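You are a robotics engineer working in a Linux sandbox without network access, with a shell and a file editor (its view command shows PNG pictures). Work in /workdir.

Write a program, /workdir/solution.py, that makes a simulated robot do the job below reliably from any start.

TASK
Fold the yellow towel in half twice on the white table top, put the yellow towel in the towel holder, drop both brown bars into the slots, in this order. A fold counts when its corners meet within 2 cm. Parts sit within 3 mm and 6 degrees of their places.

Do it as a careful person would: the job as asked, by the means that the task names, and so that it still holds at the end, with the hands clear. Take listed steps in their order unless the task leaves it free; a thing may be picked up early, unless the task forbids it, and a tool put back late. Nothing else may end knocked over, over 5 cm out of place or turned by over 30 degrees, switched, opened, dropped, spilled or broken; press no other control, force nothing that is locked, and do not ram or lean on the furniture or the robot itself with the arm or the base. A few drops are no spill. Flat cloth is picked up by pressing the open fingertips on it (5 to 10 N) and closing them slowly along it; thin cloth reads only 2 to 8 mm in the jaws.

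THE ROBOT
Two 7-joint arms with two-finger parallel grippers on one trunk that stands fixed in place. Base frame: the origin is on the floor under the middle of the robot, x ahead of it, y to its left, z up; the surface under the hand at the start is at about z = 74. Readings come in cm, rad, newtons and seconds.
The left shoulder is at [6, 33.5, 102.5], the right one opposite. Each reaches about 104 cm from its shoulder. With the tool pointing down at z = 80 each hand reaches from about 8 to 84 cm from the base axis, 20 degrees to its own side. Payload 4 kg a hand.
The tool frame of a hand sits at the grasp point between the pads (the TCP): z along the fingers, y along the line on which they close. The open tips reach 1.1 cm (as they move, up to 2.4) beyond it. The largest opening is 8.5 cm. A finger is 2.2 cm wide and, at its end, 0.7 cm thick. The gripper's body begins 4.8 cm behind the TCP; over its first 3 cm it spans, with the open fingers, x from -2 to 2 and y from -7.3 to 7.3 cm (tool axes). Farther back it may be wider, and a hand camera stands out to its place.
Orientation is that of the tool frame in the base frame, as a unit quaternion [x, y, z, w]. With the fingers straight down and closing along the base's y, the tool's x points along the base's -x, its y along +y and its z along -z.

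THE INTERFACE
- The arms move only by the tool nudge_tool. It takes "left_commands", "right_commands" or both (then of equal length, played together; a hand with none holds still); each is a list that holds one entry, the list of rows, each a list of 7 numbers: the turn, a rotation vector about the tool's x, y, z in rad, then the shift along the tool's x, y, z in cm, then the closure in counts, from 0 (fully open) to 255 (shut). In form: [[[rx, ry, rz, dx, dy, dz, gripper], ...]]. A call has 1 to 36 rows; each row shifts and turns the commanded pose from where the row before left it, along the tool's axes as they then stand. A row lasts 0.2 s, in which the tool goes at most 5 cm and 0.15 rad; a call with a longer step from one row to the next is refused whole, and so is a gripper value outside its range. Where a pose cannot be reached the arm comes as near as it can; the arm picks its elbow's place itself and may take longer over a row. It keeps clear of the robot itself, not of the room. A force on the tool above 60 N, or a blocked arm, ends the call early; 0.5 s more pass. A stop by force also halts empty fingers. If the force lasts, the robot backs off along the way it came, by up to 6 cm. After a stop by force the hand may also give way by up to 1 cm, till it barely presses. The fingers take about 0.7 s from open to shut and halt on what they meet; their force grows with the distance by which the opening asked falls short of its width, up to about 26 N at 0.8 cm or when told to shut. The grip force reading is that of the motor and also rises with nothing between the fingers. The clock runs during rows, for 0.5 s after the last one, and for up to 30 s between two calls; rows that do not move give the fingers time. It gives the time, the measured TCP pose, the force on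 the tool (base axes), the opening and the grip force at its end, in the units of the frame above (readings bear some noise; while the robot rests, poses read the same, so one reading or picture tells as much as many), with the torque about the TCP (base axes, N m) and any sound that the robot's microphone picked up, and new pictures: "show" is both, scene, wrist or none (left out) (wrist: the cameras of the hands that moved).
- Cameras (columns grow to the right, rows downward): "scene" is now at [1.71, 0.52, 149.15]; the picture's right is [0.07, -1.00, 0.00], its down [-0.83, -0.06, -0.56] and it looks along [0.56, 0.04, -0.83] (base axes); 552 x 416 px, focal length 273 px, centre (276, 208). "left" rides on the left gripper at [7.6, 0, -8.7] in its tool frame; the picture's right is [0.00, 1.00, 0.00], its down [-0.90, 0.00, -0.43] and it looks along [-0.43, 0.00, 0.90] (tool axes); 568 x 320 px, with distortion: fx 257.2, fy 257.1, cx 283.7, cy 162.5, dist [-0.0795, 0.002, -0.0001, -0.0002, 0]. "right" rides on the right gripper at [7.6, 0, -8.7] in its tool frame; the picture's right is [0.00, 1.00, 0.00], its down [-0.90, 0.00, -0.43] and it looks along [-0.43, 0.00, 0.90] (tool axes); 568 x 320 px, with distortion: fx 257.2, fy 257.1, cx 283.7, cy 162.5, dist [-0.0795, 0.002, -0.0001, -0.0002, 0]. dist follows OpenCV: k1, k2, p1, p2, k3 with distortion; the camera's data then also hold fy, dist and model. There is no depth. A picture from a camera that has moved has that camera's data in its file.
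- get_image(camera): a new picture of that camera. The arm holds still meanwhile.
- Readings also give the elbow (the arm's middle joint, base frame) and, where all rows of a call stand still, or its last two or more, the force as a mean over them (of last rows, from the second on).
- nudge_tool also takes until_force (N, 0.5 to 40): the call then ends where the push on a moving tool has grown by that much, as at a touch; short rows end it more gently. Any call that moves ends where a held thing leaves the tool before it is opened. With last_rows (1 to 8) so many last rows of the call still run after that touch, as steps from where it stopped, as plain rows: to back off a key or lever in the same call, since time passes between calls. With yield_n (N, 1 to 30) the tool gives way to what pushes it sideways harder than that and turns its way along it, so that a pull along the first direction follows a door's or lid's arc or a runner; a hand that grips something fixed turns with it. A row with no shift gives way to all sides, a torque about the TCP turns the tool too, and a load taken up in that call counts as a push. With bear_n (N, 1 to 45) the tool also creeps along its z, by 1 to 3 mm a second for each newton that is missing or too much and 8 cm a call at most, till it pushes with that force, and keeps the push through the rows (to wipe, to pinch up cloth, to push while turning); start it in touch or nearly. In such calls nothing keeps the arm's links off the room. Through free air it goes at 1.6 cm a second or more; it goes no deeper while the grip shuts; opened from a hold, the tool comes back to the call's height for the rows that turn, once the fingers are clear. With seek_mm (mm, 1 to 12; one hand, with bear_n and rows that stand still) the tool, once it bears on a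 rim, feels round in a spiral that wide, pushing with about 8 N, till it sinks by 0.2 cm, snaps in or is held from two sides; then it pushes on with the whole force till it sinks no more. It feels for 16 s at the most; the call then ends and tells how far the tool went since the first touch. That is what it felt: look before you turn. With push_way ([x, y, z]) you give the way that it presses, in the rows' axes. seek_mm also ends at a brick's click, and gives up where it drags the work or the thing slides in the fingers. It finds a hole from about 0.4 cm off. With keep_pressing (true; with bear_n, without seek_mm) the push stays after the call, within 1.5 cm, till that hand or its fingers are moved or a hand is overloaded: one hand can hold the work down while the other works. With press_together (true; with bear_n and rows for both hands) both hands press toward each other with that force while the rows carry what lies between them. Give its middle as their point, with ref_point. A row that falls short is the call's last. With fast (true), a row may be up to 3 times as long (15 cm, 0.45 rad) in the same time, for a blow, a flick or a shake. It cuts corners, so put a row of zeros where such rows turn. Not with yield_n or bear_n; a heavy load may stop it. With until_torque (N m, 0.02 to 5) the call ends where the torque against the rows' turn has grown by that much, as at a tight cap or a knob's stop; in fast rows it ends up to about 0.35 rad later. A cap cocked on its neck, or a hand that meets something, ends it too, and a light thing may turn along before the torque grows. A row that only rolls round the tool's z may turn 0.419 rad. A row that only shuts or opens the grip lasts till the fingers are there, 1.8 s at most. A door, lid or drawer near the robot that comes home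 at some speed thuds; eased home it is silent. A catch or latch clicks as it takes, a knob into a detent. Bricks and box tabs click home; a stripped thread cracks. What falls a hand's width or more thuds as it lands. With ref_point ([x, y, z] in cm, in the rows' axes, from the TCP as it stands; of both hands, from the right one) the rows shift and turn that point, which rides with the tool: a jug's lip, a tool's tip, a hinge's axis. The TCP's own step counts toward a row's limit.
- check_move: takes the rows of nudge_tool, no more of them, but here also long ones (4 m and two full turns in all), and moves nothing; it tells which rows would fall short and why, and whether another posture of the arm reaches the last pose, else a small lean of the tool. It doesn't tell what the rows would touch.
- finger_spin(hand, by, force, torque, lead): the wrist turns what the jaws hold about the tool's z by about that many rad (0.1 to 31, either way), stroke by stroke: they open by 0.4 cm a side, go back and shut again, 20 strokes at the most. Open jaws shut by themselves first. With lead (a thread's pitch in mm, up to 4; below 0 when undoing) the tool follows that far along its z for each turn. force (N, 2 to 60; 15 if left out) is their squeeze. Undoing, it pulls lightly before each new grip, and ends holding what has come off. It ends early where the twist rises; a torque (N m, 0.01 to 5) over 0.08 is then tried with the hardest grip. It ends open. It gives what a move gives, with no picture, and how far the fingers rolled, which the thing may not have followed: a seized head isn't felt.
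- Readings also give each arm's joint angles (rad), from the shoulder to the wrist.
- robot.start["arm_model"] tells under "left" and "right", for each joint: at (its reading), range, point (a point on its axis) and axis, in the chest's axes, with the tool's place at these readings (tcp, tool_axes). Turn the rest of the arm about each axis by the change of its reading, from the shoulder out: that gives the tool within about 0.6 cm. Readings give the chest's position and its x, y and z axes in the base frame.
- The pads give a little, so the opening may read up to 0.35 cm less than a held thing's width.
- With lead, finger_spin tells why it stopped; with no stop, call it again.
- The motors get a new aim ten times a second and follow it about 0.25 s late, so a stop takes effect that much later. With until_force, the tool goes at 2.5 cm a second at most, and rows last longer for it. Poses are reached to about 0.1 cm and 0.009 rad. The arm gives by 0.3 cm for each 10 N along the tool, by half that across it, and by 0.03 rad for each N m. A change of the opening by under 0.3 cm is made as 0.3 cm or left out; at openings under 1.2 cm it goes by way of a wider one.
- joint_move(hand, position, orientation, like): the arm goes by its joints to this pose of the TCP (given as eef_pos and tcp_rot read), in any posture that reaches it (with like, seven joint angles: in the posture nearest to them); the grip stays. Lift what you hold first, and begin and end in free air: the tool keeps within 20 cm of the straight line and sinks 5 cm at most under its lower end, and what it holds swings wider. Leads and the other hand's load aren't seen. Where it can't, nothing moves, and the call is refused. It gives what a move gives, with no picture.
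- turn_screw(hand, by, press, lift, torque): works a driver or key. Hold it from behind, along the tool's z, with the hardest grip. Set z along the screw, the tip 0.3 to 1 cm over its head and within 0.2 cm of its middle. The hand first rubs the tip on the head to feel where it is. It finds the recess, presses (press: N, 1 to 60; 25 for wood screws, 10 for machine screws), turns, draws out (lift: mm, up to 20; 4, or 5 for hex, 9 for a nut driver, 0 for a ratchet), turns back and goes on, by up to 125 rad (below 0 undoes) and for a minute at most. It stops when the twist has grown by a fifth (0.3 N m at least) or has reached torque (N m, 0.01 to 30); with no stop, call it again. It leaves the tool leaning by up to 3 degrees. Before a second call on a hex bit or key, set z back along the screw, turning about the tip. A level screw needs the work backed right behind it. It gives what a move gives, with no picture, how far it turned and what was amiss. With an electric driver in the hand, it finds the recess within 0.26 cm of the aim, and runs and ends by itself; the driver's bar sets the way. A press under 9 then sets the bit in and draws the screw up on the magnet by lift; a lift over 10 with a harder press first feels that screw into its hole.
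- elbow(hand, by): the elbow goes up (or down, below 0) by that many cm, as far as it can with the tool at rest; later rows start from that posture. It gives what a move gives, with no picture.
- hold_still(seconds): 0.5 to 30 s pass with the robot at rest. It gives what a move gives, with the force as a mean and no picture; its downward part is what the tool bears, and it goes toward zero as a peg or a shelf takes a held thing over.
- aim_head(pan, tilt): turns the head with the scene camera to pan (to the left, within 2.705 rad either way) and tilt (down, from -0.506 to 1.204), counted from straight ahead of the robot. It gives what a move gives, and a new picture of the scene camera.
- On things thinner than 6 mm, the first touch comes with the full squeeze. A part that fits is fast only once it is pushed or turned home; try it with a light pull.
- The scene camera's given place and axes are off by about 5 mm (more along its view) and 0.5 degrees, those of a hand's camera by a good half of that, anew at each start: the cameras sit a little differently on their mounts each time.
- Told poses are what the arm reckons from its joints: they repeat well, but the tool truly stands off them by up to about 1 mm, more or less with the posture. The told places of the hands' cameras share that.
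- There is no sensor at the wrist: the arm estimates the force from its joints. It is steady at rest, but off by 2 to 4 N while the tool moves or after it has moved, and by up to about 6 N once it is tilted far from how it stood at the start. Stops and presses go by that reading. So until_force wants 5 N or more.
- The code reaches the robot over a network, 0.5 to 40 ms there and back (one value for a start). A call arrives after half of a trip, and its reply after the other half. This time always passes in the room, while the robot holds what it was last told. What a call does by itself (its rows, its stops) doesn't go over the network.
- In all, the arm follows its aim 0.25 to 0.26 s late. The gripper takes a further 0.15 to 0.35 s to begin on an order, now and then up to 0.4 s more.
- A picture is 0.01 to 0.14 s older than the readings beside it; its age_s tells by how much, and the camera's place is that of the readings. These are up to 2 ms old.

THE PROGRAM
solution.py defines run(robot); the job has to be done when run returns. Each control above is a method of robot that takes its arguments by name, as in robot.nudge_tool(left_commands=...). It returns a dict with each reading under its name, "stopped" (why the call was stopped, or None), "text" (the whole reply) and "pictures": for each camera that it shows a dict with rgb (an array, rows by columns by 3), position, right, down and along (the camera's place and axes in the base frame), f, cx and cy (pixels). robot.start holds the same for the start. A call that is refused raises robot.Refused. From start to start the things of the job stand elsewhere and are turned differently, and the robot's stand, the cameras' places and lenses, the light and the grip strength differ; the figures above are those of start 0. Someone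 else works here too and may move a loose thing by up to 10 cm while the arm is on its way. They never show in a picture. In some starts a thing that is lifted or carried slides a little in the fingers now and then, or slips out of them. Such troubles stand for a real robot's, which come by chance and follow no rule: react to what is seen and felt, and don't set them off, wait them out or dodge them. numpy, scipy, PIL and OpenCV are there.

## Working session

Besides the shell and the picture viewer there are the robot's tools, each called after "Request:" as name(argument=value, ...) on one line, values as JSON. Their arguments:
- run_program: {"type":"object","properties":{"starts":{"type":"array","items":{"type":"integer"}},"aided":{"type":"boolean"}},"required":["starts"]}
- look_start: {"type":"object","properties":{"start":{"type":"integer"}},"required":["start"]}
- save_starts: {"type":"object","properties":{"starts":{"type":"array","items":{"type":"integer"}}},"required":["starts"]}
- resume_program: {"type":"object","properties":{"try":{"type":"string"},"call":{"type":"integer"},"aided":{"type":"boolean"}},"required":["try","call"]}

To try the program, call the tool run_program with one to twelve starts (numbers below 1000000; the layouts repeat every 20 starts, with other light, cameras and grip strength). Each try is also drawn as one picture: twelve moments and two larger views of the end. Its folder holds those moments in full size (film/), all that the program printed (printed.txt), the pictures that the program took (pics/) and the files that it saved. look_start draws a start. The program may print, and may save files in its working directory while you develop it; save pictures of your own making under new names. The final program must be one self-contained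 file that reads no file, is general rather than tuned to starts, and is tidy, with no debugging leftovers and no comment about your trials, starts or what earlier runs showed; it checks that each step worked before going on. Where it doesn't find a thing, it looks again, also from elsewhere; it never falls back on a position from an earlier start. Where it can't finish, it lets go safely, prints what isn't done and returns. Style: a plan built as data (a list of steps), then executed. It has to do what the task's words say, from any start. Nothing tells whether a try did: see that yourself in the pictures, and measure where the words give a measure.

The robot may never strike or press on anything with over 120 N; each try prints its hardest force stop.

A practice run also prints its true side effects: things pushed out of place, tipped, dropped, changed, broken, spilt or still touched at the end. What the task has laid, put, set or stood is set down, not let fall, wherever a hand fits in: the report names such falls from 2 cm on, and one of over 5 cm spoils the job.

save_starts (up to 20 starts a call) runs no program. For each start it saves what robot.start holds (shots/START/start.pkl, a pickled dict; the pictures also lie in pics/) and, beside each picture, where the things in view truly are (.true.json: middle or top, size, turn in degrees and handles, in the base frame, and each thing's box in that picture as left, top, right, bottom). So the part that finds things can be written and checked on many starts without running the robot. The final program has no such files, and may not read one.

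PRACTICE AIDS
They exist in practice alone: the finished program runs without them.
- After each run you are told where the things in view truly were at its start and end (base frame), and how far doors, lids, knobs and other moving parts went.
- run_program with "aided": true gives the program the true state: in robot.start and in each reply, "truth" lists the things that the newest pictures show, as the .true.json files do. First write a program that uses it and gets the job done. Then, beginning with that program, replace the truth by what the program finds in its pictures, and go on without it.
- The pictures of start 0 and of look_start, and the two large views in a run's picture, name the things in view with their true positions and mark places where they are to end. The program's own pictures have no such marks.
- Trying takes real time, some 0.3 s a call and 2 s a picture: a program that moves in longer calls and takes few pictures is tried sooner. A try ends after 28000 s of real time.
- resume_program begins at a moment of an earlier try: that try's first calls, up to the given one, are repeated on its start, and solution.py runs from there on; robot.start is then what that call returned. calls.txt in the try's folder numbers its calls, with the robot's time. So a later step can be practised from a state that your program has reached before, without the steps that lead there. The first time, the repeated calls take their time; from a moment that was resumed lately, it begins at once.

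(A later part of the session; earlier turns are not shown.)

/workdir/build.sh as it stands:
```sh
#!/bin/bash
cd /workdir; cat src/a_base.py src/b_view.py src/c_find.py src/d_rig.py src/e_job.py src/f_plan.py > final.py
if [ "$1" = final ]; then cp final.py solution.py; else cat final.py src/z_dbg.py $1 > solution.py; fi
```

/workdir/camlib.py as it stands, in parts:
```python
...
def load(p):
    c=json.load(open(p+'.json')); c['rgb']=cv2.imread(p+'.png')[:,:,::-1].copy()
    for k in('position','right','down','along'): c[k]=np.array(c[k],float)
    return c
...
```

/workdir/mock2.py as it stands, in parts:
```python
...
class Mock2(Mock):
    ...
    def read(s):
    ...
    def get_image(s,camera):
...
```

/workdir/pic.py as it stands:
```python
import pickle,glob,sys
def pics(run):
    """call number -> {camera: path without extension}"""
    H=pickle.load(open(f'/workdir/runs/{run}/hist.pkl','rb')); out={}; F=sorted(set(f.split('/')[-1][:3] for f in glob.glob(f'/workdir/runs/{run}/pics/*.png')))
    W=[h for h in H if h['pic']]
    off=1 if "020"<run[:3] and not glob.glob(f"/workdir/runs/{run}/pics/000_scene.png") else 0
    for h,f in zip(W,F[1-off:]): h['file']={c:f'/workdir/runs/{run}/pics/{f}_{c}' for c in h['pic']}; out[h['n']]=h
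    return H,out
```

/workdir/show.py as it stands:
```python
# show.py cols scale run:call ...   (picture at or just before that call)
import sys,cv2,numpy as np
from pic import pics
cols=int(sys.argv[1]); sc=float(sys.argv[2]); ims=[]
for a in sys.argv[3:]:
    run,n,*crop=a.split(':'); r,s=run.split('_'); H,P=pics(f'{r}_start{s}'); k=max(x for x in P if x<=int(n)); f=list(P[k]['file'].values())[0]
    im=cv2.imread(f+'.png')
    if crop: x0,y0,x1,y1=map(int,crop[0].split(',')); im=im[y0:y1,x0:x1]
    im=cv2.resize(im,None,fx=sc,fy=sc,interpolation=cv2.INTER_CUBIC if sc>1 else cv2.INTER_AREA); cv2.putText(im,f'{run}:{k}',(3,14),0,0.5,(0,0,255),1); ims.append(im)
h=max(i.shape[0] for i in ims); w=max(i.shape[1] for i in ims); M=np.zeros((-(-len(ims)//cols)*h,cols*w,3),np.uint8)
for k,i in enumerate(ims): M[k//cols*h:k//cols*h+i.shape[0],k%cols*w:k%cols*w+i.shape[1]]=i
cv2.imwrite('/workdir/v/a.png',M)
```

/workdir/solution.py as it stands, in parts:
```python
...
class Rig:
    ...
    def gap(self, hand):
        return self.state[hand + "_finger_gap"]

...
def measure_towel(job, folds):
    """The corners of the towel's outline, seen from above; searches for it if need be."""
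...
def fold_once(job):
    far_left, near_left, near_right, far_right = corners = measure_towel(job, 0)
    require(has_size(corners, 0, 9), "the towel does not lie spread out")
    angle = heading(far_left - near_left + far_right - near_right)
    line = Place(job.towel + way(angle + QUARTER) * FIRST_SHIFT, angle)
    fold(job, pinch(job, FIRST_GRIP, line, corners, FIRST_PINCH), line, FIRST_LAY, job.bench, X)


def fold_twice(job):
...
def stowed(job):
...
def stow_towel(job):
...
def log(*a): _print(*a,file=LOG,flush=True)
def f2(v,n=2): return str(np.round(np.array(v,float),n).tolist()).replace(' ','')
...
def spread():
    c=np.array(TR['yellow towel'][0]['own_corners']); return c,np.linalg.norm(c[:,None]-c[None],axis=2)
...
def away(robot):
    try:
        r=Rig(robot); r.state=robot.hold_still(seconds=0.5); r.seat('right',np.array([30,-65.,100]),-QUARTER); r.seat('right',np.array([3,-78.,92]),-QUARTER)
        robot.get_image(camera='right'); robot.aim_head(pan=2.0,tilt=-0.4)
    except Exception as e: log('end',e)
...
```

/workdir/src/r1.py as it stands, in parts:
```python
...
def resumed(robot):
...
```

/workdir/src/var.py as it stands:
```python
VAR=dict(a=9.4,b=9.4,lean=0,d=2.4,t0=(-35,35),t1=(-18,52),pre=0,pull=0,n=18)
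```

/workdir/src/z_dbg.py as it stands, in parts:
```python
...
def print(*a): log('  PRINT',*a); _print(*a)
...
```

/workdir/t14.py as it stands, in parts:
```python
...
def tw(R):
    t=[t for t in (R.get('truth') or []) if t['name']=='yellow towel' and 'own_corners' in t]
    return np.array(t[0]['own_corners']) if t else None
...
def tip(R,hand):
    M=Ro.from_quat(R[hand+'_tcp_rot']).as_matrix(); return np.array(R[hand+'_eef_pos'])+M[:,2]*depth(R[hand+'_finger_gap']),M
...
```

```bash
cd /workdir && cat > t25.py <<'E'
import sys,pickle,glob,numpy as np
from t14 import tw,tip
def M(e): return np.linalg.norm(e[:,None]-e[None],axis=2).max()
def f(v): return '['+' '.join('%.1f'%x for x in v)+']'
for d in sorted(glob.glob('runs/*_start*')):
    if not sys.argv[1]<=d[5:8]<=sys.argv[2]: continue
    try: H=pickle.load(open(d+'/hist.pkl','rb'))
    except Exception: continue
    for i,h in enumerate(H):
      try:
        k=h['kw']
        if not(k.get('bear_n') and 'left_commands' in k and 'right_commands' in k): continue
        g=[r[6] for r in k['right_commands'][0]]
        if not(g[-1]>200 and g[0]<200): continue
        c=[tw(x['r']) for x in H[:i] if x['pic'] and tw(x['r']) is not None][-1]
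        if np.linalg.norm(c[0]-c[3])>4 or np.linalg.norm(c[0]-c[1])<25: continue
        E=[tw(x['r']) for x in H[i:] if x['pic'] and tw(x['r']) is not None]
        R0,R=H[i-1]['r'],H[i+1]['r']; p,_=tip(R0,'right'); q,_=tip(R0,'left'); u=(q-p)*[1,1,0]; u/=np.linalg.norm(u); n=np.cross([0,0,1],u)
        laid=([e for e in E[1:] if e[:,2].max()<76.5]+[E[0]])[0]; take=abs((c-p)@n)-abs((E[0]-p)@n)
        print(d[5:].replace('start',''),'G%.1f n%d F%d'%(R0['right_finger_gap'],len(g),k['bear_n']),'lat %.1f/%.1f in %.1f/%.1f'%((p-(c[0]+c[1])/2)@n,(p-(c[2]+c[3])/2)@n,(p-(c[0]+c[1])/2)@u,(p-(c[2]+c[3])/2)@u),'g%.2f'%R['right_finger_gap'],f(take),'y',f((laid[[3,2,1]]-laid[0])[:,1]),'M%.1f'%M(laid))
      except Exception as e: pass
E
python3 t25.py 002 047; cat src/x8.py
```

```text
015_14 G5.0 n6 F7 lat 0.6/-0.6 in 2.3/2.3 g1.08 [13.9 13.0 12.2 9.1] y [7.7 -0.8 0.5] M16.4
015_18 G4.9 n6 F7 lat 0.1/-0.3 in 2.8/2.4 g0.36 [13.3 12.4 12.1 13.3] y [1.4 -1.7 -2.7] M4.5
015_2 G5.0 n6 F7 lat 0.6/-0.5 in 2.4/2.5 g0.83 [13.1 14.0 9.7 12.0] y [7.8 -3.0 -0.5] M16.0
015_3 G5.0 n6 F7 lat 0.0/0.1 in 2.7/1.7 g0.32 [14.2 13.3 13.9 14.5] y [0.0 -0.4 -2.5] M2.6
020_0 G3.4 n6 F7 lat 0.4/0.3 in 1.9/1.2 g0.84 [0.7 1.7 1.7 0.6] y [1.3 2.0 -3.1] M17.4
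020_10 G4.1 n6 F7 lat -0.3/-0.6 in 1.7/1.1 g0.24 [1.9 1.6 1.4 1.9] y [-0.4 -0.5 -2.3] M2.4
020_14 G4.0 n6 F7 lat 0.3/0.1 in 1.7/1.3 g0.40 [1.5 2.0 1.9 1.5] y [-0.3 -0.6 -1.1] M1.2
020_15 G4.6 n6 F7 lat 0.7/0.1 in 1.6/1.6 g0.49 [2.3 2.1 1.9 1.9] y [1.5 1.2 0.6] M1.8
020_19 G5.0 n6 F7 lat 0.2/0.3 in 2.1/1.3 g0.32 [1.5 1.9 1.9 1.4] y [0.1 -1.0 -3.0] M3.3
020_2 G4.6 n6 F7 lat 0.1/0.2 in 1.9/-0.9 g0.29 [1.5 1.8 1.0 1.0] y [4.4 -0.6 -0.6] M15.1
020_3 G3.4 n6 F7 lat 0.7/0.8 in 2.0/1.3 g0.04 [0.5 0.4 0.3 -0.1] y [0.3 -29.1 -29.1] M29.4
020_5 G4.1 n6 F7 lat -0.6/1.6 in 2.0/-0.4 g0.29 [1.9 2.1 1.8 1.6] y [3.9 0.5 -5.5] M15.6
020_7 G3.5 n6 F7 lat -0.1/-0.3 in 2.0/1.4 g0.39 [1.6 1.6 1.5 1.6] y [-0.1 -0.5 -1.0] M1.1
023_10 G4.1 n6 F7 lat -0.3/-0.5 in 2.0/1.4 g0.40 [1.9 1.7 1.5 1.8] y [-0.2 -0.3 -1.4] M1.5
024_19 G5.0 n6 F7 lat 0.2/0.3 in 2.3/1.5 g0.36 [1.5 1.8 1.8 1.4] y [-0.2 -26.6 -26.7] M26.7
025_19 G5.0 n6 F7 lat 0.2/0.3 in 2.3/1.5 g0.32 [1.6 1.8 1.8 1.4] y [-0.1 -0.6 -2.9] M2.9
026_19 G5.0 n6 F7 lat -0.1/-0.0 in 2.3/1.5 g0.44 [1.5 1.8 1.7 1.4] y [-0.2 -0.5 -1.2] M1.3
027_19 G5.0 n6 F7 lat 0.1/0.2 in 2.3/1.5 g0.32 [1.6 1.7 1.7 1.4] y [0.0 -0.1 -1.7] M1.7
028_19 G5.0 n6 F7 lat 0.3/0.4 in 2.2/1.4 g0.47 [2.3 0.8 0.8 2.3] y [-0.1 3.1 2.7] M3.9
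029_20 G4.3 n6 F7 lat 0.3/0.1 in 2.5/1.9 g0.44 [1.5 1.8 1.7 1.4] y [-0.2 -0.3 -0.8] M1.1
029_21 G4.4 n6 F7 lat -0.0/-0.2 in 2.4/2.0 g0.39 [1.5 1.9 1.8 1.3] y [-0.1 -0.4 -1.3] M1.4
029_22 G4.3 n6 F7 lat 0.1/-0.0 in 2.1/1.7 g0.45 [1.7 1.8 1.6 1.5] y [-0.3 -0.3 -1.1] M1.2
029_23 G4.3 n6 F7 lat -0.0/-0.1 in 2.3/1.8 g0.44 [1.6 1.7 1.7 1.5] y [-0.3 -0.4 -1.1] M1.3
029_24 G4.3 n6 F7 lat -0.2/0.1 in 2.2/1.4 g0.24 [1.7 1.7 0.6 0.4] y [1.3 -3.8 -0.1] M21.4
029_25 G4.3 n6 F7 lat 0.0/0.2 in 2.2/1.7 g0.39 [1.5 2.0 2.0 1.3] y [0.1 -0.1 -2.4] M2.6
029_26 G4.4 n6 F7 lat 0.0/-0.1 in 2.4/1.9 g0.41 [1.6 1.7 1.6 1.5] y [-0.2 -0.3 -1.2] M1.3
029_27 G4.4 n6 F7 lat 0.1/0.0 in 2.1/1.4 g0.41 [1.6 1.7 1.7 1.5] y [-0.1 -0.2 -0.8] M1.1
029_28 G4.4 n6 F7 lat 0.0/0.1 in 2.2/1.6 g0.44 [1.5 1.7 1.7 1.3] y [-0.1 -0.3 -0.6] M0.8
029_29 G4.3 n6 F7 lat -0.1/0.2 in 2.2/1.4 g0.33 [1.6 2.0 2.1 1.3] y [0.1 -2.9 -4.6] M4.7
029_30 G4.3 n6 F7 lat -0.0/-0.3 in 2.2/1.8 g0.24 [1.7 1.8 1.5 1.2] y [0.5 -26.3 -26.5] M27.0
029_31 G4.4 n6 F7 lat 0.0/-0.1 in 2.0/1.6 g0.39 [1.7 1.7 1.7 1.5] y [-0.1 -0.3 -0.9] M1.1
030_24 G4.3 n6 F7 lat -0.2/0.2 in 2.1/1.4 g0.24 [1.7 1.7 0.7 0.4] y [0.7 -28.9 -28.1] M29.6
030_24 G4.3 n6 F7 lat -0.2/-0.2 in 2.1/0.9 g0.81 [1.2 1.2 1.5 1.2] y [0.6 -28.8 -28.6] M29.4
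030_24 G4.3 n6 F7 lat 0.4/0.2 in 2.2/1.2 g0.27 [0.9 1.5 1.6 1.2] y [0.3 -29.0 -28.9] M29.3
030_24 G4.3 n6 F7 lat 0.4/0.3 in 2.2/1.6 g0.27 [1.0 1.7 1.6 1.2] y [0.0 -29.5 -29.4] M29.5
030_24 G4.3 n6 F7 lat -0.0/0.0 in 2.2/1.5 g0.32 [1.5 1.5 1.5 1.4] y [0.0 -29.4 -29.4] M29.4
030_24 G4.3 n6 F7 lat 0.1/0.0 in 2.2/1.6 g0.35 [2.9 1.5 1.5 1.6] y [1.2 -28.2 -28.2] M29.4
031_24 G4.3 n11 F7 lat -0.2/-0.0 in 2.4/1.6 g0.27 [1.6 1.7 1.7 1.4] y [0.1 -0.6 -2.5] M2.7
032_29 G4.3 n11 F7 lat -0.1/0.2 in 2.4/1.9 g0.35 [1.2 2.2 1.8 1.0] y [0.3 0.3 -1.6] M2.1
033_24 G4.3 n11 F7 lat -0.2/0.1 in 2.3/1.6 g0.27 [1.6 2.0 1.9 1.2] y [5.9 0.6 -0.2] M13.6
034_24 G4.3 n11 F14 lat -0.0/-0.0 in 2.3/1.5 g0.35 [1.6 2.1 2.0 1.4] y [0.1 -1.7 -2.2] M3.1
036_24 G5.1 n15 F7 lat -13.6/-13.2 in 1.9/1.2 g0.51 [0.4 -0.5 -0.2 0.4] y [-0.6 -26.4 -26.4] M26.4
037_24 G5.1 n15 F7 lat -13.6/-13.2 in 1.9/1.1 g0.59 [0.4 -0.6 -0.2 0.3] y [-0.5 -26.4 -26.3] M26.4
039_24 G5.1 n15 F7 lat -13.7/-13.2 in 1.9/1.2 g0.59 [0.4 -0.5 -0.2 0.4] y [-0.6 -26.5 -26.4] M26.5
041_29 G4.3 n11 F7 lat -0.1/0.2 in 2.2/1.5 g0.35 [1.7 2.0 2.0 1.4] y [0.4 0.4 -1.2] M1.7
042_25 G4.3 n11 F7 lat 0.5/-0.4 in 2.1/2.1 g0.48 [1.5 2.1 1.2 0.8] y [5.2 1.7 -0.2] M14.3
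D.update(ein=3.95,out=1.1,b=9.0,tilt=20,endz=1.0,over=0.,erel=5.0,hin=2.15,rows=26,hold=0.,stroke=0,span=8.6,s0=-1.5,s1=3.5,sz=1.0,dx=0.)
def peek(rig,w):
    rig.robot.get_image(camera='right'); c,d=spread(); log('   #%d'%SPY.n,w,f2(c[[3,2,1]]-c[0],1),'c0',f2(c[0],1),'top',TR['yellow towel'][0]['top_z'],'g',rig.gap('left'),rig.gap('right'))
def fold_twice(job):
    rig=job.rig; W=dict(D,**V.get(2,{})); grip=SECOND_GRIP._replace(hold=W['hold'],spans=(W['span'],-W['span']))
    far_left, near_left, near_right, far_right = corners = measure_towel(job, 1)
    angle = heading(far_right - near_right); u,n=way(angle),way(angle+QUARTER)
    start=near_right+u*(W['hin']-grip.spans[1])+n*W['ein']
    pinch_spine(job,grip,Place(start,angle),corners,W['ein']+W['out']); peek(rig,'shut')
    angle2=heading(far_left-near_left)
    end=near_left+way(angle2)*(W['hin']+W['dx']-grip.spans[1])-way(angle2+QUARTER)*(3.75-W['over'])
    start=start-n*0.3
    def pose(s):
        k=(1-np.cos(np.pi*s))/2; t=W['tilt']*np.interp(s,[0,0.2,0.8,1],[0,-1,1,1])
        return grip.poses(Place(blend(start,end,k),blend(angle,angle2,k)),TABLE+blend(0.3,W['endz'],s)+W['b']*np.sin(np.pi*s),tilts=(t,t),toward=n)
    S=steps(W['rows']); 
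    rig.follow([pose(s) for s in S[:5]]); peek(rig,'low')
    rig.follow([pose(s) for s in S[5:]]); peek(rig,'end')
    rig.fingers(HANDS,[1.9,W['erel']]); peek(rig,'open')
    def at_(d,z,g,t=0): return grip.poses(Place(end+way(angle2+QUARTER)*d,angle2),TABLE+z,g,tilts=(t,t),toward=n)
    if not W['stroke']: rig.shift(HANDS,Z*10,W['erel']); job.towel=job.towel+n*7.5; return
    rig.follow([at_(0,4.5,W['erel']),at_(W['s0'],4.5,0.01),at_(W['s0'],4.5,0.01),at_(W['s0'],4.5,0.01),at_(W['s0'],4.5,0.01)],1.5); peek(rig,'open')
    rig.follow([at_(W['s0'],W['sz'],0.01),at_(W['s1'],W['sz'],0.01)],0.5); peek(rig,'swept')
    rig.shift(HANDS,Z*10,0); job.towel=job.towel+n*7.5
def hover(job, poses, corners):
    job.rig.move(poses); log('   hover',cloth_areas(job.rig.look("left"), corners, 2.0))
```

```bash
cd /workdir && for r in 031 032 033 034 036 037 038 039 041; do echo $r $(sed -n 2p runs/${r}_*/log.txt); grep -h " end \| open \| swept \| shut \| low \|hang\|towel" runs/${r}_*/log.txt | tail -7| cut -c1-170; done; grep -h "hang" runs/056*/log.txt | cut -c1-120 | awk 'NR>0' | head -40
```

```text
031 VAR {1: {'pre': 0.8, 'pull': 0.4, 'n': 10}, 2: {'n': 10}}
 #4 towel sides [28.5,41.6,30.1,41.5] mid-err [-0.1,-0.0] own [[0.1,-41.7,0.0],[-29.2,-41.4,0.0],[-29.2,0.0,0.0]] F1 41.7 41.4 M 51.0 top 75.0
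   #14 hang [[-0.4,-0.2,0.1],[-29.7,0.1,0.8],[-29.8,0.2,0.5]] gaps 0.27 0.27 7.0 6.0
 #24 towel sides [20.1,29.5,20.5,29.6] mid-err [-0.0,-0.1] own [[0.4,-0.3,-0.2],[1.6,-29.8,-0.2],[0.4,-29.9,-0.1]] F1 0.5 1.2 M 29.9 top 75.4
   #34 hang [[0.3,-0.6,-0.6],[0.6,-0.9,-0.6],[-0.3,-2.2,0.2]] gaps 0.35 0.27 7.6 38.6
 #44 towel sides [20.5,15.1,21.1,15.1] mid-err [-0.0,-0.2] own [[0.1,0.1,-0.2],[0.4,-0.6,-0.3],[-0.6,-2.5,-0.3]] F1 0.2 2.1 M 2.7 top 77.0
032 VAR {1: {'pre': 0.8, 'pull': 0.4, 'n': 10}, 2: {'n': 10}}
 #4 towel sides [28.4,41.7,30.2,41.6] mid-err [0.0,-0.0] own [[0.1,-41.7,0.0],[-29.2,-41.6,0.0],[-29.3,-0.2,0.0]] F1 41.7 41.4 M 50.9 top 75.0
   #14 hang [[-0.6,-0.6,-0.1],[-29.9,-0.3,0.7],[-29.8,-0.2,0.4]] gaps 0.28 0.28 6.7 8.1
 #24 towel sides [20.3,29.7,20.4,29.7] mid-err [0.1,-0.1] own [[0.1,-0.4,-0.2],[1.2,-30.1,-0.2],[0.3,-30.0,-0.2]] F1 0.5 0.9 M 30.1 top 75.4
   #34 hang [[0.2,-1.4,-0.8],[0.4,-1.7,-0.6],[0.1,-3.7,0.0]] gaps 0.45 0.35 7.0 5.5
 #44 towel sides [20.7,15.3,20.7,15.0] mid-err [0.0,-0.2] own [[0.1,0.3,-0.2],[0.6,0.3,-0.4],[-0.2,-1.6,-0.4]] F1 0.4 2.1 M 2.1 top 75.5
033 VAR {1: {'pre': 0.8, 'pull': 0.4, 'n': 10, 'sweep': 5, 'sz': 1.1}, 2: {'n': 10, 'sweep': 5, 'sz': 1.4}}
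   #21 swept [[0.2,-0.5,-0.2],[0.9,-30.1,-0.2],[-0.2,-30.0,-0.2]] top 75.3
 #28 towel sides [20.3,29.6,20.6,29.6] mid-err [-0.0,-0.1] own [[0.2,-0.5,-0.2],[0.9,-30.1,-0.2],[-0.2,-30.0,-0.2]] F1 0.6 1.1 M 30.1 top 75.3
   #38 hang [[9.9,5.2,-4.3],[7.9,-3.6,-4.3],[0.3,-2.1,-0.1]] gaps 0.43 0.27 11.7 5.1
   #41 end [[12.2,5.9,0.2],[11.5,0.6,-0.1],[0.3,-0.2,-0.1]] top 77.7
   #43 open [[12.0,5.6,0.0],[11.3,0.4,-0.1],[0.1,-0.4,-0.1]] top 77.9
   #45 swept [[11.9,5.6,0.0],[11.3,0.4,-0.1],[0.1,-0.4,-0.1]] top 77.8
 #52 towel sides [24.5,22.8,19.7,17.2] mid-err [0.2,2.5] own [[11.9,5.6,0.0],[11.3,0.4,-0.1],[0.1,-0.4,-0.1]] F1 13.2 11.2 M 13.2 top 77.8
034 VAR {1: {'pre': 0.6, 'pull': 0.3, 'n': 10, 'press': 14, 'ease': 0.3}, 2: {'n': 10, 'press': 14, 'ease': 0.3}}
   #17 end [[0.4,-0.3,-0.2],[1.6,-29.8,-0.2],[0.4,-30.0,-0.2]] top 76.3
   #19 open [[0.4,-0.2,-0.2],[1.7,-29.8,-0.2],[0.4,-30.0,-0.2]] top 75.4
 #26 towel sides [19.9,29.6,20.6,29.7] mid-err [-0.1,0.0] own [[0.4,-0.2,-0.2],[1.7,-29.8,-0.2],[0.4,-30.0,-0.2]] F1 0.5 1.3 M 30.0 top 75.4
   #36 hang [[0.1,-0.6,-0.6],[0.6,-1.2,-0.6],[-0.1,-2.5,0.2]] gaps 0.24 0.35 38.4 6.0
   #39 end [[0.2,0.1,-0.2],[0.7,-1.7,-2.1],[-0.4,-2.2,-2.1]] top 76.8
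   #41 open [[0.3,0.1,-0.2],[0.9,-0.2,-0.3],[-0.2,-2.4,-0.3]] top 77.0
 #48 towel sides [20.4,15.3,21.2,15.0] mid-err [-0.2,-0.3] own [[0.3,0.1,-0.2],[0.9,-0.2,-0.3],[-0.2,-2.4,-0.3]] F1 0.4 2.5 M 2.6 top 76.9
036 VAR {2: {}}
 #4 towel sides [20.4,29.7,20.7,29.4] mid-err [0.0,-0.2] own [[0.4,-0.6,-0.2],[1.1,-30.2,-0.2],[0.0,-30.0,-0.2]] F1 0.7 1.1 M 30.2 top 75.5
   #13 shut [[0.4,-0.6,-0.2],[1.3,-26.4,-0.1],[0.2,-26.4,0.2]] c0 [39.3,14.9,74.3] top 75.9 g 1.0 0.51
   #15 low [[0.4,-0.6,-0.2],[1.2,-24.3,5.0],[0.1,-24.4,5.3]] c0 [39.3,15.0,74.3] top 80.9 g 1.0 0.49
   #17 end [[0.4,-0.6,-0.2],[1.8,-3.3,0.8],[0.6,-3.1,1.1]] c0 [39.0,14.3,74.3] top 76.6 g 1.05 0.49
   #19 open [[0.4,-0.6,-0.2],[1.9,-2.1,1.9],[0.8,-1.6,2.1]] c0 [39.1,14.8,74.3] top 76.4 g 5.05 5.0
 #26 towel sides [20.0,14.8,21.2,13.9] mid-err [0.1,-0.0] own [[0.3,-0.5,-0.2],[1.7,-1.6,1.8],[0.5,-0.9,1.7]] F1 0.6 1.4 M 2.9 top 76.1
037 VAR {2: {'dx': -0.5}}
   #13 shut [[0.4,-0.5,-0.2],[1.2,-26.4,0.0],[0.1,-26.3,0.2]] c0 [39.4,14.9,74.3] top 76.5 g 0.27 0.59
   #15 low [[0.4,-0.6,-0.2],[1.0,-24.3,5.1],[-0.1,-24.3,5.2]] c0 [39.5,15.0,74.3] top 81.6 g 0.27 0.43
   #17 end [[0.4,-0.5,-0.2],[0.9,-3.8,0.9],[-0.2,-3.7,1.1]] c0 [39.4,14.8,74.3] top 77.5 g 0.27 0.43
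   #19 open [[0.3,-0.6,-0.2],[1.0,-3.8,2.5],[0.4,-3.1,3.3]] c0 [39.7,15.9,74.3] top 77.6 g 4.97 5.0
   #21 open [[0.3,-0.5,-0.2],[0.5,-2.0,1.8],[-0.4,-1.1,1.8]] c0 [39.7,16.0,74.3] top 76.1 g 0.0 0.0
   #23 swept [[0.3,-0.5,-0.2],[0.5,-0.4,0.8],[-0.5,-0.2,1.0]] c0 [39.7,16.0,74.3] top 75.9 g 0.0 0.0
 #30 towel sides [21.2,15.2,20.9,14.8] mid-err [-0.0,-0.1] own [[0.3,-0.5,-0.2],[0.4,-1.1,1.4],[-0.5,-0.8,1.7]] F1 0.6 1.0 M 2.1 top 76.0
038 VAR {2: {'dx': -0.5}}
 #4 towel sides [19.9,29.7,20.8,29.7] mid-err [-0.1,-0.0] own [[0.3,0.0,-0.1],[0.7,-29.5,-0.1],[0.2,-30.0,0.1]] F1 0.3 0.7 M 30.0 top 75.2
   #5 left hand out of reach, approached as far as the arm can: row 5 (row 5: joint 4 at its end (1 is at the shoulder); short by 1.8 cm and 0.0 rad)
   #7 left hand out of reach, approached as far as the arm can: row 2 (row 2: joint 4 at its end (1 is at the shoulder); short by 0.8 cm and 0.0 rad)
039 VAR {2: {'dx': -0.3, 'hold': 0.48, 'erel': 4.0, 'tilt': 15}}
 #4 towel sides [20.4,29.7,20.7,29.4] mid-err [0.0,-0.2] own [[0.4,-0.6,-0.2],[1.1,-30.2,-0.2],[0.0,-30.0,-0.2]] F1 0.7 1.1 M 30.2 top 75.5
   #13 shut [[0.4,-0.6,-0.2],[1.1,-26.5,-0.1],[0.1,-26.4,0.2]] c0 [39.4,14.9,74.3] top 76.4 g 0.41 0.59
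   #15 low [[0.4,-0.6,-0.2],[1.1,-24.3,4.9],[0.1,-24.3,5.2]] c0 [39.4,15.0,74.3] top 81.6 g 0.35 0.59
   #17 end [[0.4,-0.6,-0.2],[1.0,-3.8,0.6],[-0.1,-3.7,0.9]] c0 [39.4,14.6,74.3] top 77.3 g 0.35 0.59
   #19 open [[0.4,-0.6,-0.1],[1.1,-3.1,2.2],[0.3,-2.5,2.7]] c0 [39.4,14.8,74.2] top 76.9 g 3.97 4.0
 #26 towel sides [20.8,14.4,21.0,14.2] mid-err [0.1,0.1] own [[0.4,-0.6,-0.2],[0.9,-2.0,1.8],[0.0,-1.2,1.8]] F1 0.7 1.2 M 2.8 top 76.1
041 VAR {2: {'n': 10, 'tl': (15, 50), 'back': 5, 'low': 1.2}}
 #4 towel sides [20.5,29.7,20.7,29.4] mid-err [0.0,-0.1] own [[0.3,-0.5,-0.2],[1.5,-30.2,-0.2],[0.3,-30.0,-0.2]] F1 0.6 1.2 M 30.2 top 75.1
   #14 hang [[0.4,-0.4,-0.4],[-0.1,-1.1,-0.3],[-0.4,-1.1,0.1]] gaps 0.25 0.35 37.8 6.0
   #17 end [[0.7,0.4,-0.2],[0.6,0.4,-0.4],[0.2,-1.2,-0.4]] top 76.6
   #19 open [[0.7,0.3,-0.2],[0.6,0.3,-0.4],[0.2,-1.3,-0.4]] top 76.0
 #26 towel sides [20.6,15.4,21.0,15.3] mid-err [0.2,-0.1] own [[0.7,0.3,-0.2],[0.6,0.3,-0.4],[0.2,-1.3,-0.4]] F1 0.8 1.6 M 1.7 top 76.0
   #34 hang [[-0.7,-0.1,0.1],[-30.0,0.5,0.8],[-29.8,0.6,0.2]] gaps 0.28 0.28 5.2 8.0
   #58 hang [[0.5,-0.8,-0.7],[0.8,-0.9,-0.7],[-0.2,-1.0,0.1]] gaps 0.39 0.37 8.1 8.9
   #82 hang [[0.6,0.1,-1.7],[1.2,-0.6,-2.0],[0.5,-1.7,-0.5]] gaps 0.64 0.81 19.3 31.8
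   #34 hang [[-0.4,-0.8,0.0],[-29.6,2.1,0.3],[-29.8,2.3,0.1]] gaps 0.29 0.29 3.9 3.3
   #58 hang [[0.8,-1.0,0.0],[0.5,-2.3,-0.2],[0.2,-2.5,-0.2]] gaps 0.23 0.36 20.4 2.2
   #82 hang [[1.7,-2.3,-1.8],[1.2,-2.8,-2.1],[0.8,-3.2,-2.1]] gaps 0.52 0.81 15.6 10.3
   #34 hang [[-0.6,-0.1,-0.2],[-29.6,3.9,0.1],[-29.6,4.1,-0.2]] gaps 0.23 0.23 42.4 43.1
   #58 hang [[-0.1,-0.6,0.2],[0.2,-0.9,0.1],[0.1,-1.1,0.0]] gaps 0.23 0.48 15.1 8.7
   #82 hang [[0.4,-0.2,-0.1],[1.0,-1.0,-0.4],[0.3,-1.4,-0.7]] gaps 0.76 0.71 38.4 19.0
   #34 hang [[-0.5,-0.4,0.0],[-29.7,-0.1,0.4],[-29.8,0.1,0.1]] gaps 0.29 0.29 3.8 6.6
   #58 hang [[0.5,-0.8,-0.8],[0.7,-1.1,-0.8],[-0.1,-2.8,0.0]] gaps 0.36 0.36 31.6 9.3
   #82 hang [[1.1,-0.6,-1.8],[1.3,-1.0,-1.9],[0.2,-1.3,-0.7]] gaps 0.84 0.76 27.0 26.8
   #34 hang [[-0.2,-0.3,0.0],[-29.4,0.0,0.6],[-29.8,0.2,0.3]] gaps 0.29 0.29 4.1 3.2
   #58 hang [[14.7,8.4,-4.1],[9.4,-6.9,-4.0],[0.2,-1.3,-0.1]] gaps 0.22 0.25 26.8 26.9
   #34 hang [[-0.4,-0.3,0.1],[-28.9,-6.6,0.6],[-29.1,-6.5,0.3]] gaps 0.3 0.22 7.8 39.9
   #58 hang [[0.4,-1.5,-0.7],[0.8,-2.5,-0.6],[-0.1,-2.8,0.0]] gaps 0.33 0.37 39.4 8.8
   #82 hang [[1.1,-0.6,-1.5],[1.3,-0.9,-1.5],[0.4,-0.9,-0.1]] gaps 0.78 0.67 18.8 15.4
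   #34 hang [[-0.3,-0.1,0.0],[-29.4,3.1,0.8],[-29.5,3.3,0.3]] gaps 0.28 0.28 5.0 6.7
   #58 hang [[0.6,-1.3,-0.7],[0.3,-2.5,-0.5],[-0.3,-2.9,0.2]] gaps 0.24 0.32 32.8 32.9
   #82 hang [[0.9,-0.3,-1.5],[0.5,-1.5,-1.4],[0.2,-1.9,0.0]] gaps 0.56 0.66 22.5 14.2
   #34 hang [[-0.5,-1.2,-0.2],[-29.8,-2.3,0.1],[-29.8,-2.2,-0.3]] gaps 0.28 0.28 8.0 5.3
   #58 hang [[0.5,-0.9,-0.7],[0.7,-1.5,-0.7],[-0.2,-2.1,0.1]] gaps 0.44 0.37 11.4 9.5
   #82 hang [[1.2,0.0,-1.7],[1.3,-1.4,-1.9],[0.5,-1.8,-0.6]] gaps 0.48 0.81 44.1 40.2
   #34 hang [[-0.4,-0.4,0.0],[-29.6,0.3,0.9],[-29.7,0.6,0.5]] gaps 0.29 0.26 10.0 26.2
   #58 hang [[9.7,9.1,-4.3],[7.3,-6.1,-4.3],[-0.5,-1.8,0.0]] gaps 0.29 0.29 8.0 6.8
   #34 hang [[-0.7,-1.0,-0.2],[-29.9,-0.1,0.6],[-29.8,0.0,0.2]] gaps 0.29 0.29 7.2 6.6
   #58 hang [[10.1,4.9,-4.1],[8.4,-3.1,-4.1],[0.0,-2.6,0.0]] gaps 0.47 0.25 8.3 11.8
   #34 hang [[-0.5,-0.7,0.0],[-29.8,-0.4,0.6],[-29.7,-0.3,0.3]] gaps 0.27 0.27 9.5 10.4
   #58 hang [[0.2,-0.7,-0.7],[0.8,-1.3,-0.7],[0.0,-2.3,0.1]] gaps 0.2 0.35 44.1 5.0
   #82 hang [[0.7,-0.7,-1.8],[1.6,-1.9,-1.9],[0.5,-1.7,-0.7]] gaps 0.47 0.51 9.0 45.0
   #34 hang [[-0.7,-0.2,-0.3],[-29.9,-1.4,0.2],[-29.8,-1.4,-0.2]] gaps 0.28 0.28 6.5 6.2
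   #58 hang [[10.5,6.6,-4.4],[9.2,-6.2,-4.4],[0.1,-1.9,-0.2]] gaps 0.35 0.2 6.9 38.8
```

```bash
cd /workdir && for s in 36 44 45 50 37 38; do grep "^#" runs/056_start$s/log.txt | tr '\n' '|'; echo; done; sed -n 40,52p runs/056_start36/calls.txt | cut -c1-100; python3 show.py 3 0.9 056_36:56 056_36:58 056_38:56 056_38:58 056_34:56 056_34:58
```

```text
#0 t=0 find the holder|#18 t=26 fold the towel in half|#44 t=97 fold the towel in half again|
#0 t=0 find the holder|#18 t=24 fold the towel in half|#44 t=96 fold the towel in half again|
#0 t=0 find the holder|#18 t=26 fold the towel in half|#44 t=92 fold the towel in half again|
#0 t=0 find the holder|#18 t=24 fold the towel in half|#44 t=94 fold the towel in half again|
#0 t=0 find the holder|#18 t=25 fold the towel in half|#44 t=91 fold the towel in half again|#68 t=140 put the towel in the holder|#95 t=195 take the hands away|
#0 t=0 find the holder|#18 t=26 fold the towel in half|#44 t=96 fold the towel in half again|#68 t=145 put the towel in the holder|#95 t=202 take the hands away|
40 89.7 s nudge_tool
41 93.8 s joint_move
42 95.6 s nudge_tool
43 96.6 s hold_still
44 96.6 s get_image
45 97.4 s joint_move
46 98.2 s joint_move
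47 99.3 s hold_still
48 99.3 s get_image
49 102.2 s nudge_tool
50 103.3 s hold_still
51 103.3 s get_image
52 104.9 s nudge_tool
```

View /workdir/v/a.png

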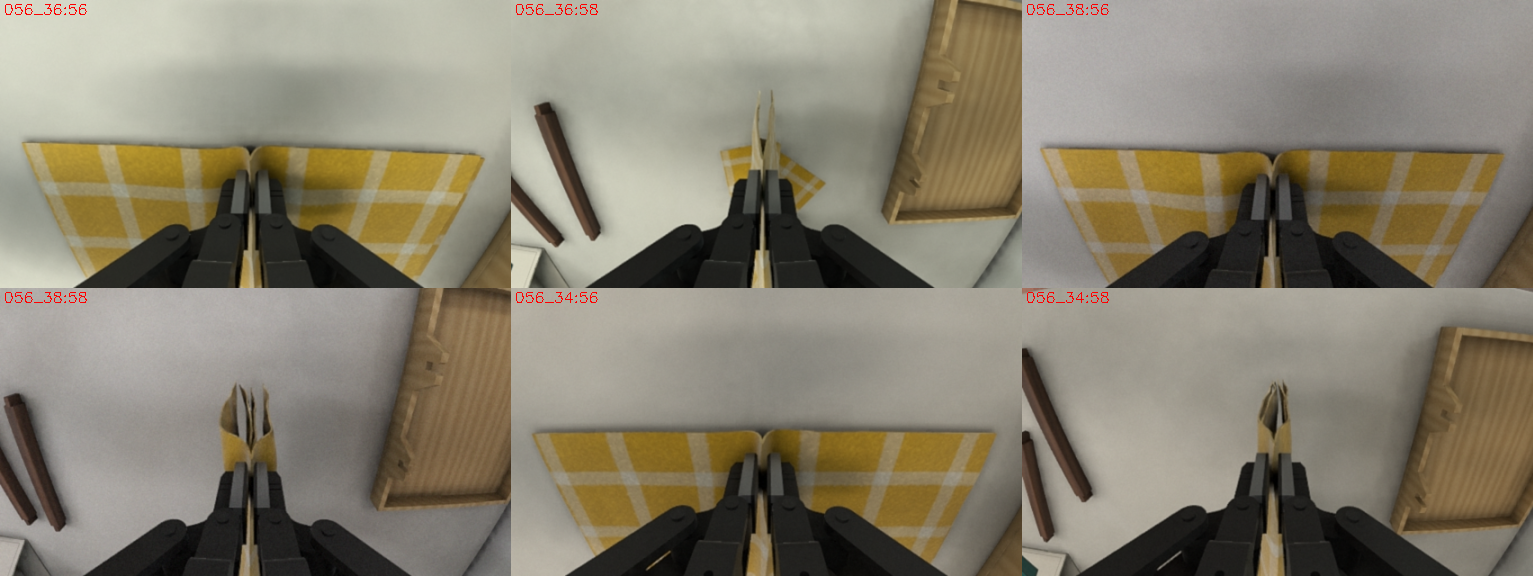

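```bash
cd /workdir && python3 mkres2.py 056_{36,44,45,50,37,38,49,35}:43 056_{36,44,45,50,37,38,49,35}:17 > src/r1.py && cat > src/x13.py <<'E'
def peek(rig,w):
    rig.robot.get_image(camera='right'); c,d=spread(); log('   #%d'%SPY.n,w,f2(c[[3,2,1]]-c[0],1),'top',TR['yellow towel'][0]['top_z'],'g',rig.gap('left'),rig.gap('right'))
_release=release
def release(rig,opening):
    peek(rig,'end'); _release(rig,opening)
def run(robot):
    job,name=resumed(robot); log('VAR',STAGES,VAR); exec(VAR,globals())
    try:
        if '1' in STAGES: TAG[0]='fold'; fold_once(job)
        if '2' in STAGES: TAG[0]='fold again'; fold_twice(job)
        if '3' in STAGES: TAG[0]='put'; stow_towel(job); stowed(job)
        else: measure_towel(job,int(max(STAGES)))
    except (Trouble,robot.Refused) as e: log('trouble',e)
    pickle.dump(HIST,open('hist.pkl','wb')); away(robot)
E
cat > v3.sh <<'E'
#!/bin/bash
# v3.sh STAGES "python statements" [extra files]
cd /workdir; python3 -c "import sys;print('STAGES=%r\nVAR=%r'%tuple(sys.argv[1:3]))" "$1" "$2" > src/var.py; ./build.sh "src/r1.py src/var.py $3 src/x13.py"; python3 -c "import ast;ast.parse(open('solution.py').read())"
E
cat > r3.sh <<'E'
#!/bin/bash
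cd /workdir; for d in $(ls -d runs/* | tail -$1); do r=${d##*/}; echo "$r $(sed -n 2p $d/log.txt|cut -c5-) $(grep -h 'trouble\|STOP\|Error' $d/log.txt | cut -c1-80) top $(grep ' towel\|stowed' $d/log.txt | grep -o 'top 7[0-9.]*' | cut -c5- | tr '\n' ' ')"; grep -h " hang \| end \| peek" $d/log.txt | cut -c1-100; python3 t17.py ${r%%_*} | tail -n +2; done; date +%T
E
chmod +x v3.sh r3.sh; ./v3.sh 2 "HEM_INSET=0.7; SECOND_GRIP=SECOND_GRIP._replace(spans=(8.6,-10.05))"
```

```text
(no output)
```

Request:
resume_program(try="056_start44", call=43, aided=true)

```text
start 44: the program ran to its end; ended at 154 s after 30 calls; force stops 0; side effects: none; picture: runs/057_start44/film.png
truly, at the start (base frame, cm): yellow towel middle [45.0, -6.5, 74.1], its own corners [[59.6, 14.3, 74.1], [30.4, 14.3, 74.1], [30.4, -27.1, 74.1], [59.7, -27.4, 74.1]], 99% lying open; white table top top [58.5, -26.5, 74.0], turned 90.0 degrees; towel holder top [44.0, 30.5, 74.8], turned 90.0 degrees; holder bar middle [41.3, -28.9, 75.0], turned 180.0 degrees; holder bar middle [40.6, -39.2, 75.0], turned 151.0 degrees; towel holder middle [44.0, 30.5, 77.0], turned -90.0 degrees; teal mailer left inner wall middle [38.5, -48.8, 74.1], turned to 0.0 degrees (shut 90.0, open 0.0); teal mailer left wall top middle [38.5, -51.7, 74.1], turned to 0.0 degrees (shut 90.0, open 0.0)
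truly, at the end (base frame, cm): yellow towel middle [53.0, 4.9, 75.1], its own corners [[39.3, 9.8, 74.3], [41.3, 8.2, 74.1], [56.2, 7.4, 74.1], [53.2, 16.8, 74.1]], 32% lying open; white table top top [58.5, -26.5, 74.0], turned 90.0 degrees; towel holder top [44.0, 30.5, 74.8], turned 90.0 degrees; holder bar middle [41.3, -28.9, 75.0], turned 180.0 degrees; holder bar middle [40.6, -39.2, 75.0], turned 151.0 degrees; teal mailer right front ear middle [30.6, -76.6, 74.1], turned to -0.0 degrees (shut 90.0, open 0.0); towel holder middle [44.0, 30.5, 77.0], turned -90.0 degrees; teal mailer front wall middle [30.5, -66.0, 74.1], turned to 0.0 degrees (shut 90.0, open 0.0); teal mailer right outer wall middle [38.5, -77.2, 74.1], turned to -0.0 degrees (shut 90.0, open 0.0); teal mailer right wall top middle [38.5, -80.2, 74.1], turned to 0.0 degrees (shut 90.0, open 0.0); teal mailer right inner wall middle [38.5, -83.2, 74.1], turned to 0.0 degrees (shut 90.0, open 0.0); teal mailer middle [38.5, -66.0, 74.1], turned -90.0 degrees
truly, parts that move: teal mailer left inner wall turns from 90 (shut) to 0 (open) degrees: 0 at the start, 0 to 0 on the way, 0 at the end; teal mailer left wall top turns from 90 (shut) to 0 (open) degrees: 0 at the start, 0 to 0 on the way, 0 at the end; teal mailer left outer wall turns from 90 (shut) to 0 (open) degrees: -0 at the start, -0 to -0 on the way, -0 at the end; teal mailer left front ear turns from 90 (shut) to 0 (open) degrees: -0 at the start, -0 to -0 on the way, -0 at the end; teal mailer front wall turns from 90 (shut) to 0 (open) degrees: 0 at the start, 0 to 0 on the way, 0 at the end; teal mailer left back ear turns from 90 (shut) to 0 (open) degrees: 0 at the start, 0 to 0 on the way, 0 at the end; teal mailer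 back wall turns from 90 (shut) to 0 (open) degrees: -0 at the start, -0 to -0 on the way, -0 at the end; teal mailer left lid wing turns from 90 (shut) to 0 (open) degrees: 0 at the start, 0 to 0 on the way, 0 at the end
```

Request:
resume_program(try="056_start50", call=43, aided=true)

```text
start 50: the program ran to its end; ended at 149 s after 30 calls; force stops 0; side effects: none; picture: runs/058_start50/film.png
truly, at the start (base frame, cm): yellow towel middle [49.3, -10.2, 74.1], its own corners [[62.6, 11.5, 74.1], [33.4, 9.6, 74.1], [36.0, -31.7, 74.1], [65.3, -30.1, 74.1]], 100% lying open; white table top top [63.5, -31.5, 74.0], turned 90.0 degrees; towel holder top [49.0, 25.5, 74.8], turned 90.0 degrees; holder bar middle [46.4, -37.8, 75.0], turned -172.0 degrees; holder bar middle [46.1, -45.5, 75.0], turned -175.0 degrees; towel holder middle [49.0, 25.5, 77.0], turned -90.0 degrees; teal mailer left inner wall middle [43.5, -53.8, 74.1], turned to 0.0 degrees (shut 90.0, open 0.0); teal mailer left wall top middle [43.5, -56.7, 74.1], turned to 0.0 degrees (shut 90.0, open 0.0); teal mailer left outer wall middle [43.5, -59.7, 74.1], turned to -0.0 degrees (shut 90.0, open 0.0); teal mailer left back ear middle [51.4, -60.4, 74.1], turned to 0.0 degrees (shut 90.0, open 0.0)
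truly, at the end (base frame, cm): yellow towel middle [52.3, -0.7, 74.9], its own corners [[39.0, 4.8, 74.3], [39.6, 4.8, 74.1], [52.5, -1.6, 74.1], [54.6, 10.3, 74.1]], 32% lying open; white table top top [63.5, -31.5, 74.0], turned 90.0 degrees; towel holder top [49.0, 25.5, 74.8], turned 90.0 degrees; holder bar middle [46.4, -37.8, 75.0], turned -172.0 degrees; holder bar middle [46.1, -45.5, 75.0], turned -175.0 degrees; towel holder middle [49.0, 25.5, 77.0], turned -90.0 degrees; teal mailer right front ear middle [35.6, -81.6, 74.1], turned to -0.0 degrees (shut 90.0, open 0.0); teal mailer front wall middle [35.5, -71.0, 74.1], turned to 0.0 degrees (shut 90.0, open 0.0); teal mailer right outer wall middle [43.5, -82.2, 74.1], turned to -0.0 degrees (shut 90.0, open 0.0)
truly, parts that move: teal mailer left inner wall turns from 90 (shut) to 0 (open) degrees: 0 at the start, 0 to 0 on the way, 0 at the end; teal mailer left wall top turns from 90 (shut) to 0 (open) degrees: 0 at the start, 0 to 0 on the way, 0 at the end; teal mailer left outer wall turns from 90 (shut) to 0 (open) degrees: -0 at the start, -0 to -0 on the way, -0 at the end; teal mailer left back ear turns from 90 (shut) to 0 (open) degrees: 0 at the start, 0 to 0 on the way, 0 at the end; teal mailer left front ear turns from 90 (shut) to 0 (open) degrees: -0 at the start, -0 to -0 on the way, -0 at the end; teal mailer front wall turns from 90 (shut) to 0 (open) degrees: 0 at the start, 0 to 0 on the way, 0 at the end; teal mailer back wall turns from 90 (shut) to 0 (open) degrees: -0 at the start, -0 to -0 on the way, -0 at the end; teal mailer right front ear turns from 90 (shut) to 0 (open) degrees: -0 at the start, -0 to -0 on the way, -0 at the end
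```

```bash
cd /workdir && ./v3.sh 2 "SECOND_PINCH=SECOND_PINCH._replace(gap=8.0,rows=16); SECOND_LAY=SECOND_LAY._replace(hang=11.25)"
```

```text
(no output)
```

Request:
resume_program(try="056_start44", call=43, aided=true)

```text
start 44: the program ran to its end; ended at 121 s after 16 calls; force stops 0; side effects: yellow towel is still touched; picture: runs/059_start44/film.png
truly, at the start (base frame, cm): yellow towel middle [45.0, -6.5, 74.1], its own corners [[59.6, 14.3, 74.1], [30.4, 14.3, 74.1], [30.4, -27.1, 74.1], [59.7, -27.4, 74.1]], 99% lying open; white table top top [58.5, -26.5, 74.0], turned 90.0 degrees; towel holder top [44.0, 30.5, 74.8], turned 90.0 degrees; holder bar middle [41.3, -28.9, 75.0], turned 180.0 degrees; holder bar middle [40.6, -39.2, 75.0], turned 151.0 degrees; towel holder middle [44.0, 30.5, 77.0], turned -90.0 degrees; teal mailer left inner wall middle [38.5, -48.8, 74.1], turned to 0.0 degrees (shut 90.0, open 0.0); teal mailer left wall top middle [38.5, -51.7, 74.1], turned to 0.0 degrees (shut 90.0, open 0.0)
truly, at the end (base frame, cm): yellow towel middle [49.8, -0.4, 74.2], its own corners [[39.4, 14.3, 74.3], [39.9, -15.3, 74.2], [41.1, -15.3, 74.1], [39.6, 14.0, 74.1]], 50% lying open; white table top top [58.5, -26.5, 74.0], turned 90.0 degrees; towel holder top [44.0, 30.5, 74.8], turned 90.0 degrees; holder bar middle [41.3, -28.9, 75.0], turned 180.0 degrees; holder bar middle [40.6, -39.2, 75.0], turned 151.0 degrees; teal mailer right front ear middle [30.6, -76.6, 74.1], turned to -0.0 degrees (shut 90.0, open 0.0); towel holder middle [44.0, 30.5, 77.0], turned -90.0 degrees; teal mailer front wall middle [30.5, -66.0, 74.1], turned to 0.0 degrees (shut 90.0, open 0.0); teal mailer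 right outer wall middle [38.5, -77.2, 74.1], turned to -0.0 degrees (shut 90.0, open 0.0); teal mailer right wall top middle [38.5, -80.2, 74.1], turned to 0.0 degrees (shut 90.0, open 0.0); teal mailer right inner wall middle [38.5, -83.2, 74.1], turned to 0.0 degrees (shut 90.0, open 0.0); teal mailer middle [38.5, -66.0, 74.1], turned -90.0 degrees
truly, parts that move: teal mailer left inner wall turns from 90 (shut) to 0 (open) degrees: 0 at the start, 0 to 0 on the way, 0 at the end; teal mailer left wall top turns from 90 (shut) to 0 (open) degrees: 0 at the start, 0 to 0 on the way, 0 at the end; teal mailer left outer wall turns from 90 (shut) to 0 (open) degrees: -0 at the start, -0 to -0 on the way, -0 at the end; teal mailer left back ear turns from 90 (shut) to 0 (open) degrees: 0 at the start, 0 to 0 on the way, 0 at the end; teal mailer left front ear turns from 90 (shut) to 0 (open) degrees: -0 at the start, -0 to -0 on the way, -0 at the end; teal mailer left lid wing turns from 90 (shut) to 0 (open) degrees: 0 at the start, 0 to 0 on the way, 0 at the end; teal mailer back wall turns from 90 (shut) to 0 (open) degrees: -0 at the start, -0 to -0 on the way, -0 at the end; teal mailer front wall turns from 90 (shut) to 0 (open) degrees: 0 at the start, 0 to 0 on the way, 0 at the end
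```

Request:
resume_program(try="056_start50", call=43, aided=true)

```text
start 50: the program ran to its end; ended at 152 s after 30 calls; force stops 0; side effects: none; picture: runs/060_start50/film.png
truly, at the start (base frame, cm): yellow towel middle [49.3, -10.2, 74.1], its own corners [[62.6, 11.5, 74.1], [33.4, 9.6, 74.1], [36.0, -31.7, 74.1], [65.3, -30.1, 74.1]], 100% lying open; white table top top [63.5, -31.5, 74.0], turned 90.0 degrees; towel holder top [49.0, 25.5, 74.8], turned 90.0 degrees; holder bar middle [46.4, -37.8, 75.0], turned -172.0 degrees; holder bar middle [46.1, -45.5, 75.0], turned -175.0 degrees; towel holder middle [49.0, 25.5, 77.0], turned -90.0 degrees; teal mailer left inner wall middle [43.5, -53.8, 74.1], turned to 0.0 degrees (shut 90.0, open 0.0); teal mailer left wall top middle [43.5, -56.7, 74.1], turned to 0.0 degrees (shut 90.0, open 0.0); teal mailer left outer wall middle [43.5, -59.7, 74.1], turned to -0.0 degrees (shut 90.0, open 0.0); teal mailer left back ear middle [51.4, -60.4, 74.1], turned to 0.0 degrees (shut 90.0, open 0.0)
truly, at the end (base frame, cm): yellow towel middle [49.1, -2.0, 74.4], its own corners [[39.0, 5.1, 74.6], [38.8, 4.5, 74.1], [39.2, 4.9, 74.2], [39.2, 5.0, 74.5]], 26% lying open; white table top top [63.5, -31.5, 74.0], turned 90.0 degrees; towel holder top [49.0, 25.5, 74.8], turned 90.0 degrees; holder bar middle [46.4, -37.8, 75.0], turned -172.0 degrees; holder bar middle [46.1, -45.5, 75.0], turned -175.0 degrees; towel holder middle [49.0, 25.5, 77.0], turned -90.0 degrees; teal mailer right front ear middle [35.6, -81.6, 74.1], turned to -0.0 degrees (shut 90.0, open 0.0); teal mailer front wall middle [35.5, -71.0, 74.1], turned to 0.0 degrees (shut 90.0, open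 0.0); teal mailer right outer wall middle [43.5, -82.2, 74.1], turned to -0.0 degrees (shut 90.0, open 0.0)
truly, parts that move: teal mailer left inner wall turns from 90 (shut) to 0 (open) degrees: 0 at the start, 0 to 0 on the way, 0 at the end; teal mailer left wall top turns from 90 (shut) to 0 (open) degrees: 0 at the start, 0 to 0 on the way, 0 at the end; teal mailer left outer wall turns from 90 (shut) to 0 (open) degrees: -0 at the start, -0 to -0 on the way, -0 at the end; teal mailer left back ear turns from 90 (shut) to 0 (open) degrees: 0 at the start, 0 to 0 on the way, 0 at the end; teal mailer left front ear turns from 90 (shut) to 0 (open) degrees: -0 at the start, -0 to -0 on the way, -0 at the end; teal mailer left lid wing turns from 90 (shut) to 0 (open) degrees: 0 at the start, 0 to 0 on the way, 0 at the end; teal mailer front wall turns from 90 (shut) to 0 (open) degrees: 0 at the start, 0 to 0 on the way, 0 at the end; teal mailer right front ear turns from 90 (shut) to 0 (open) degrees: -0 at the start, -0 to -0 on the way, -0 at the end
```

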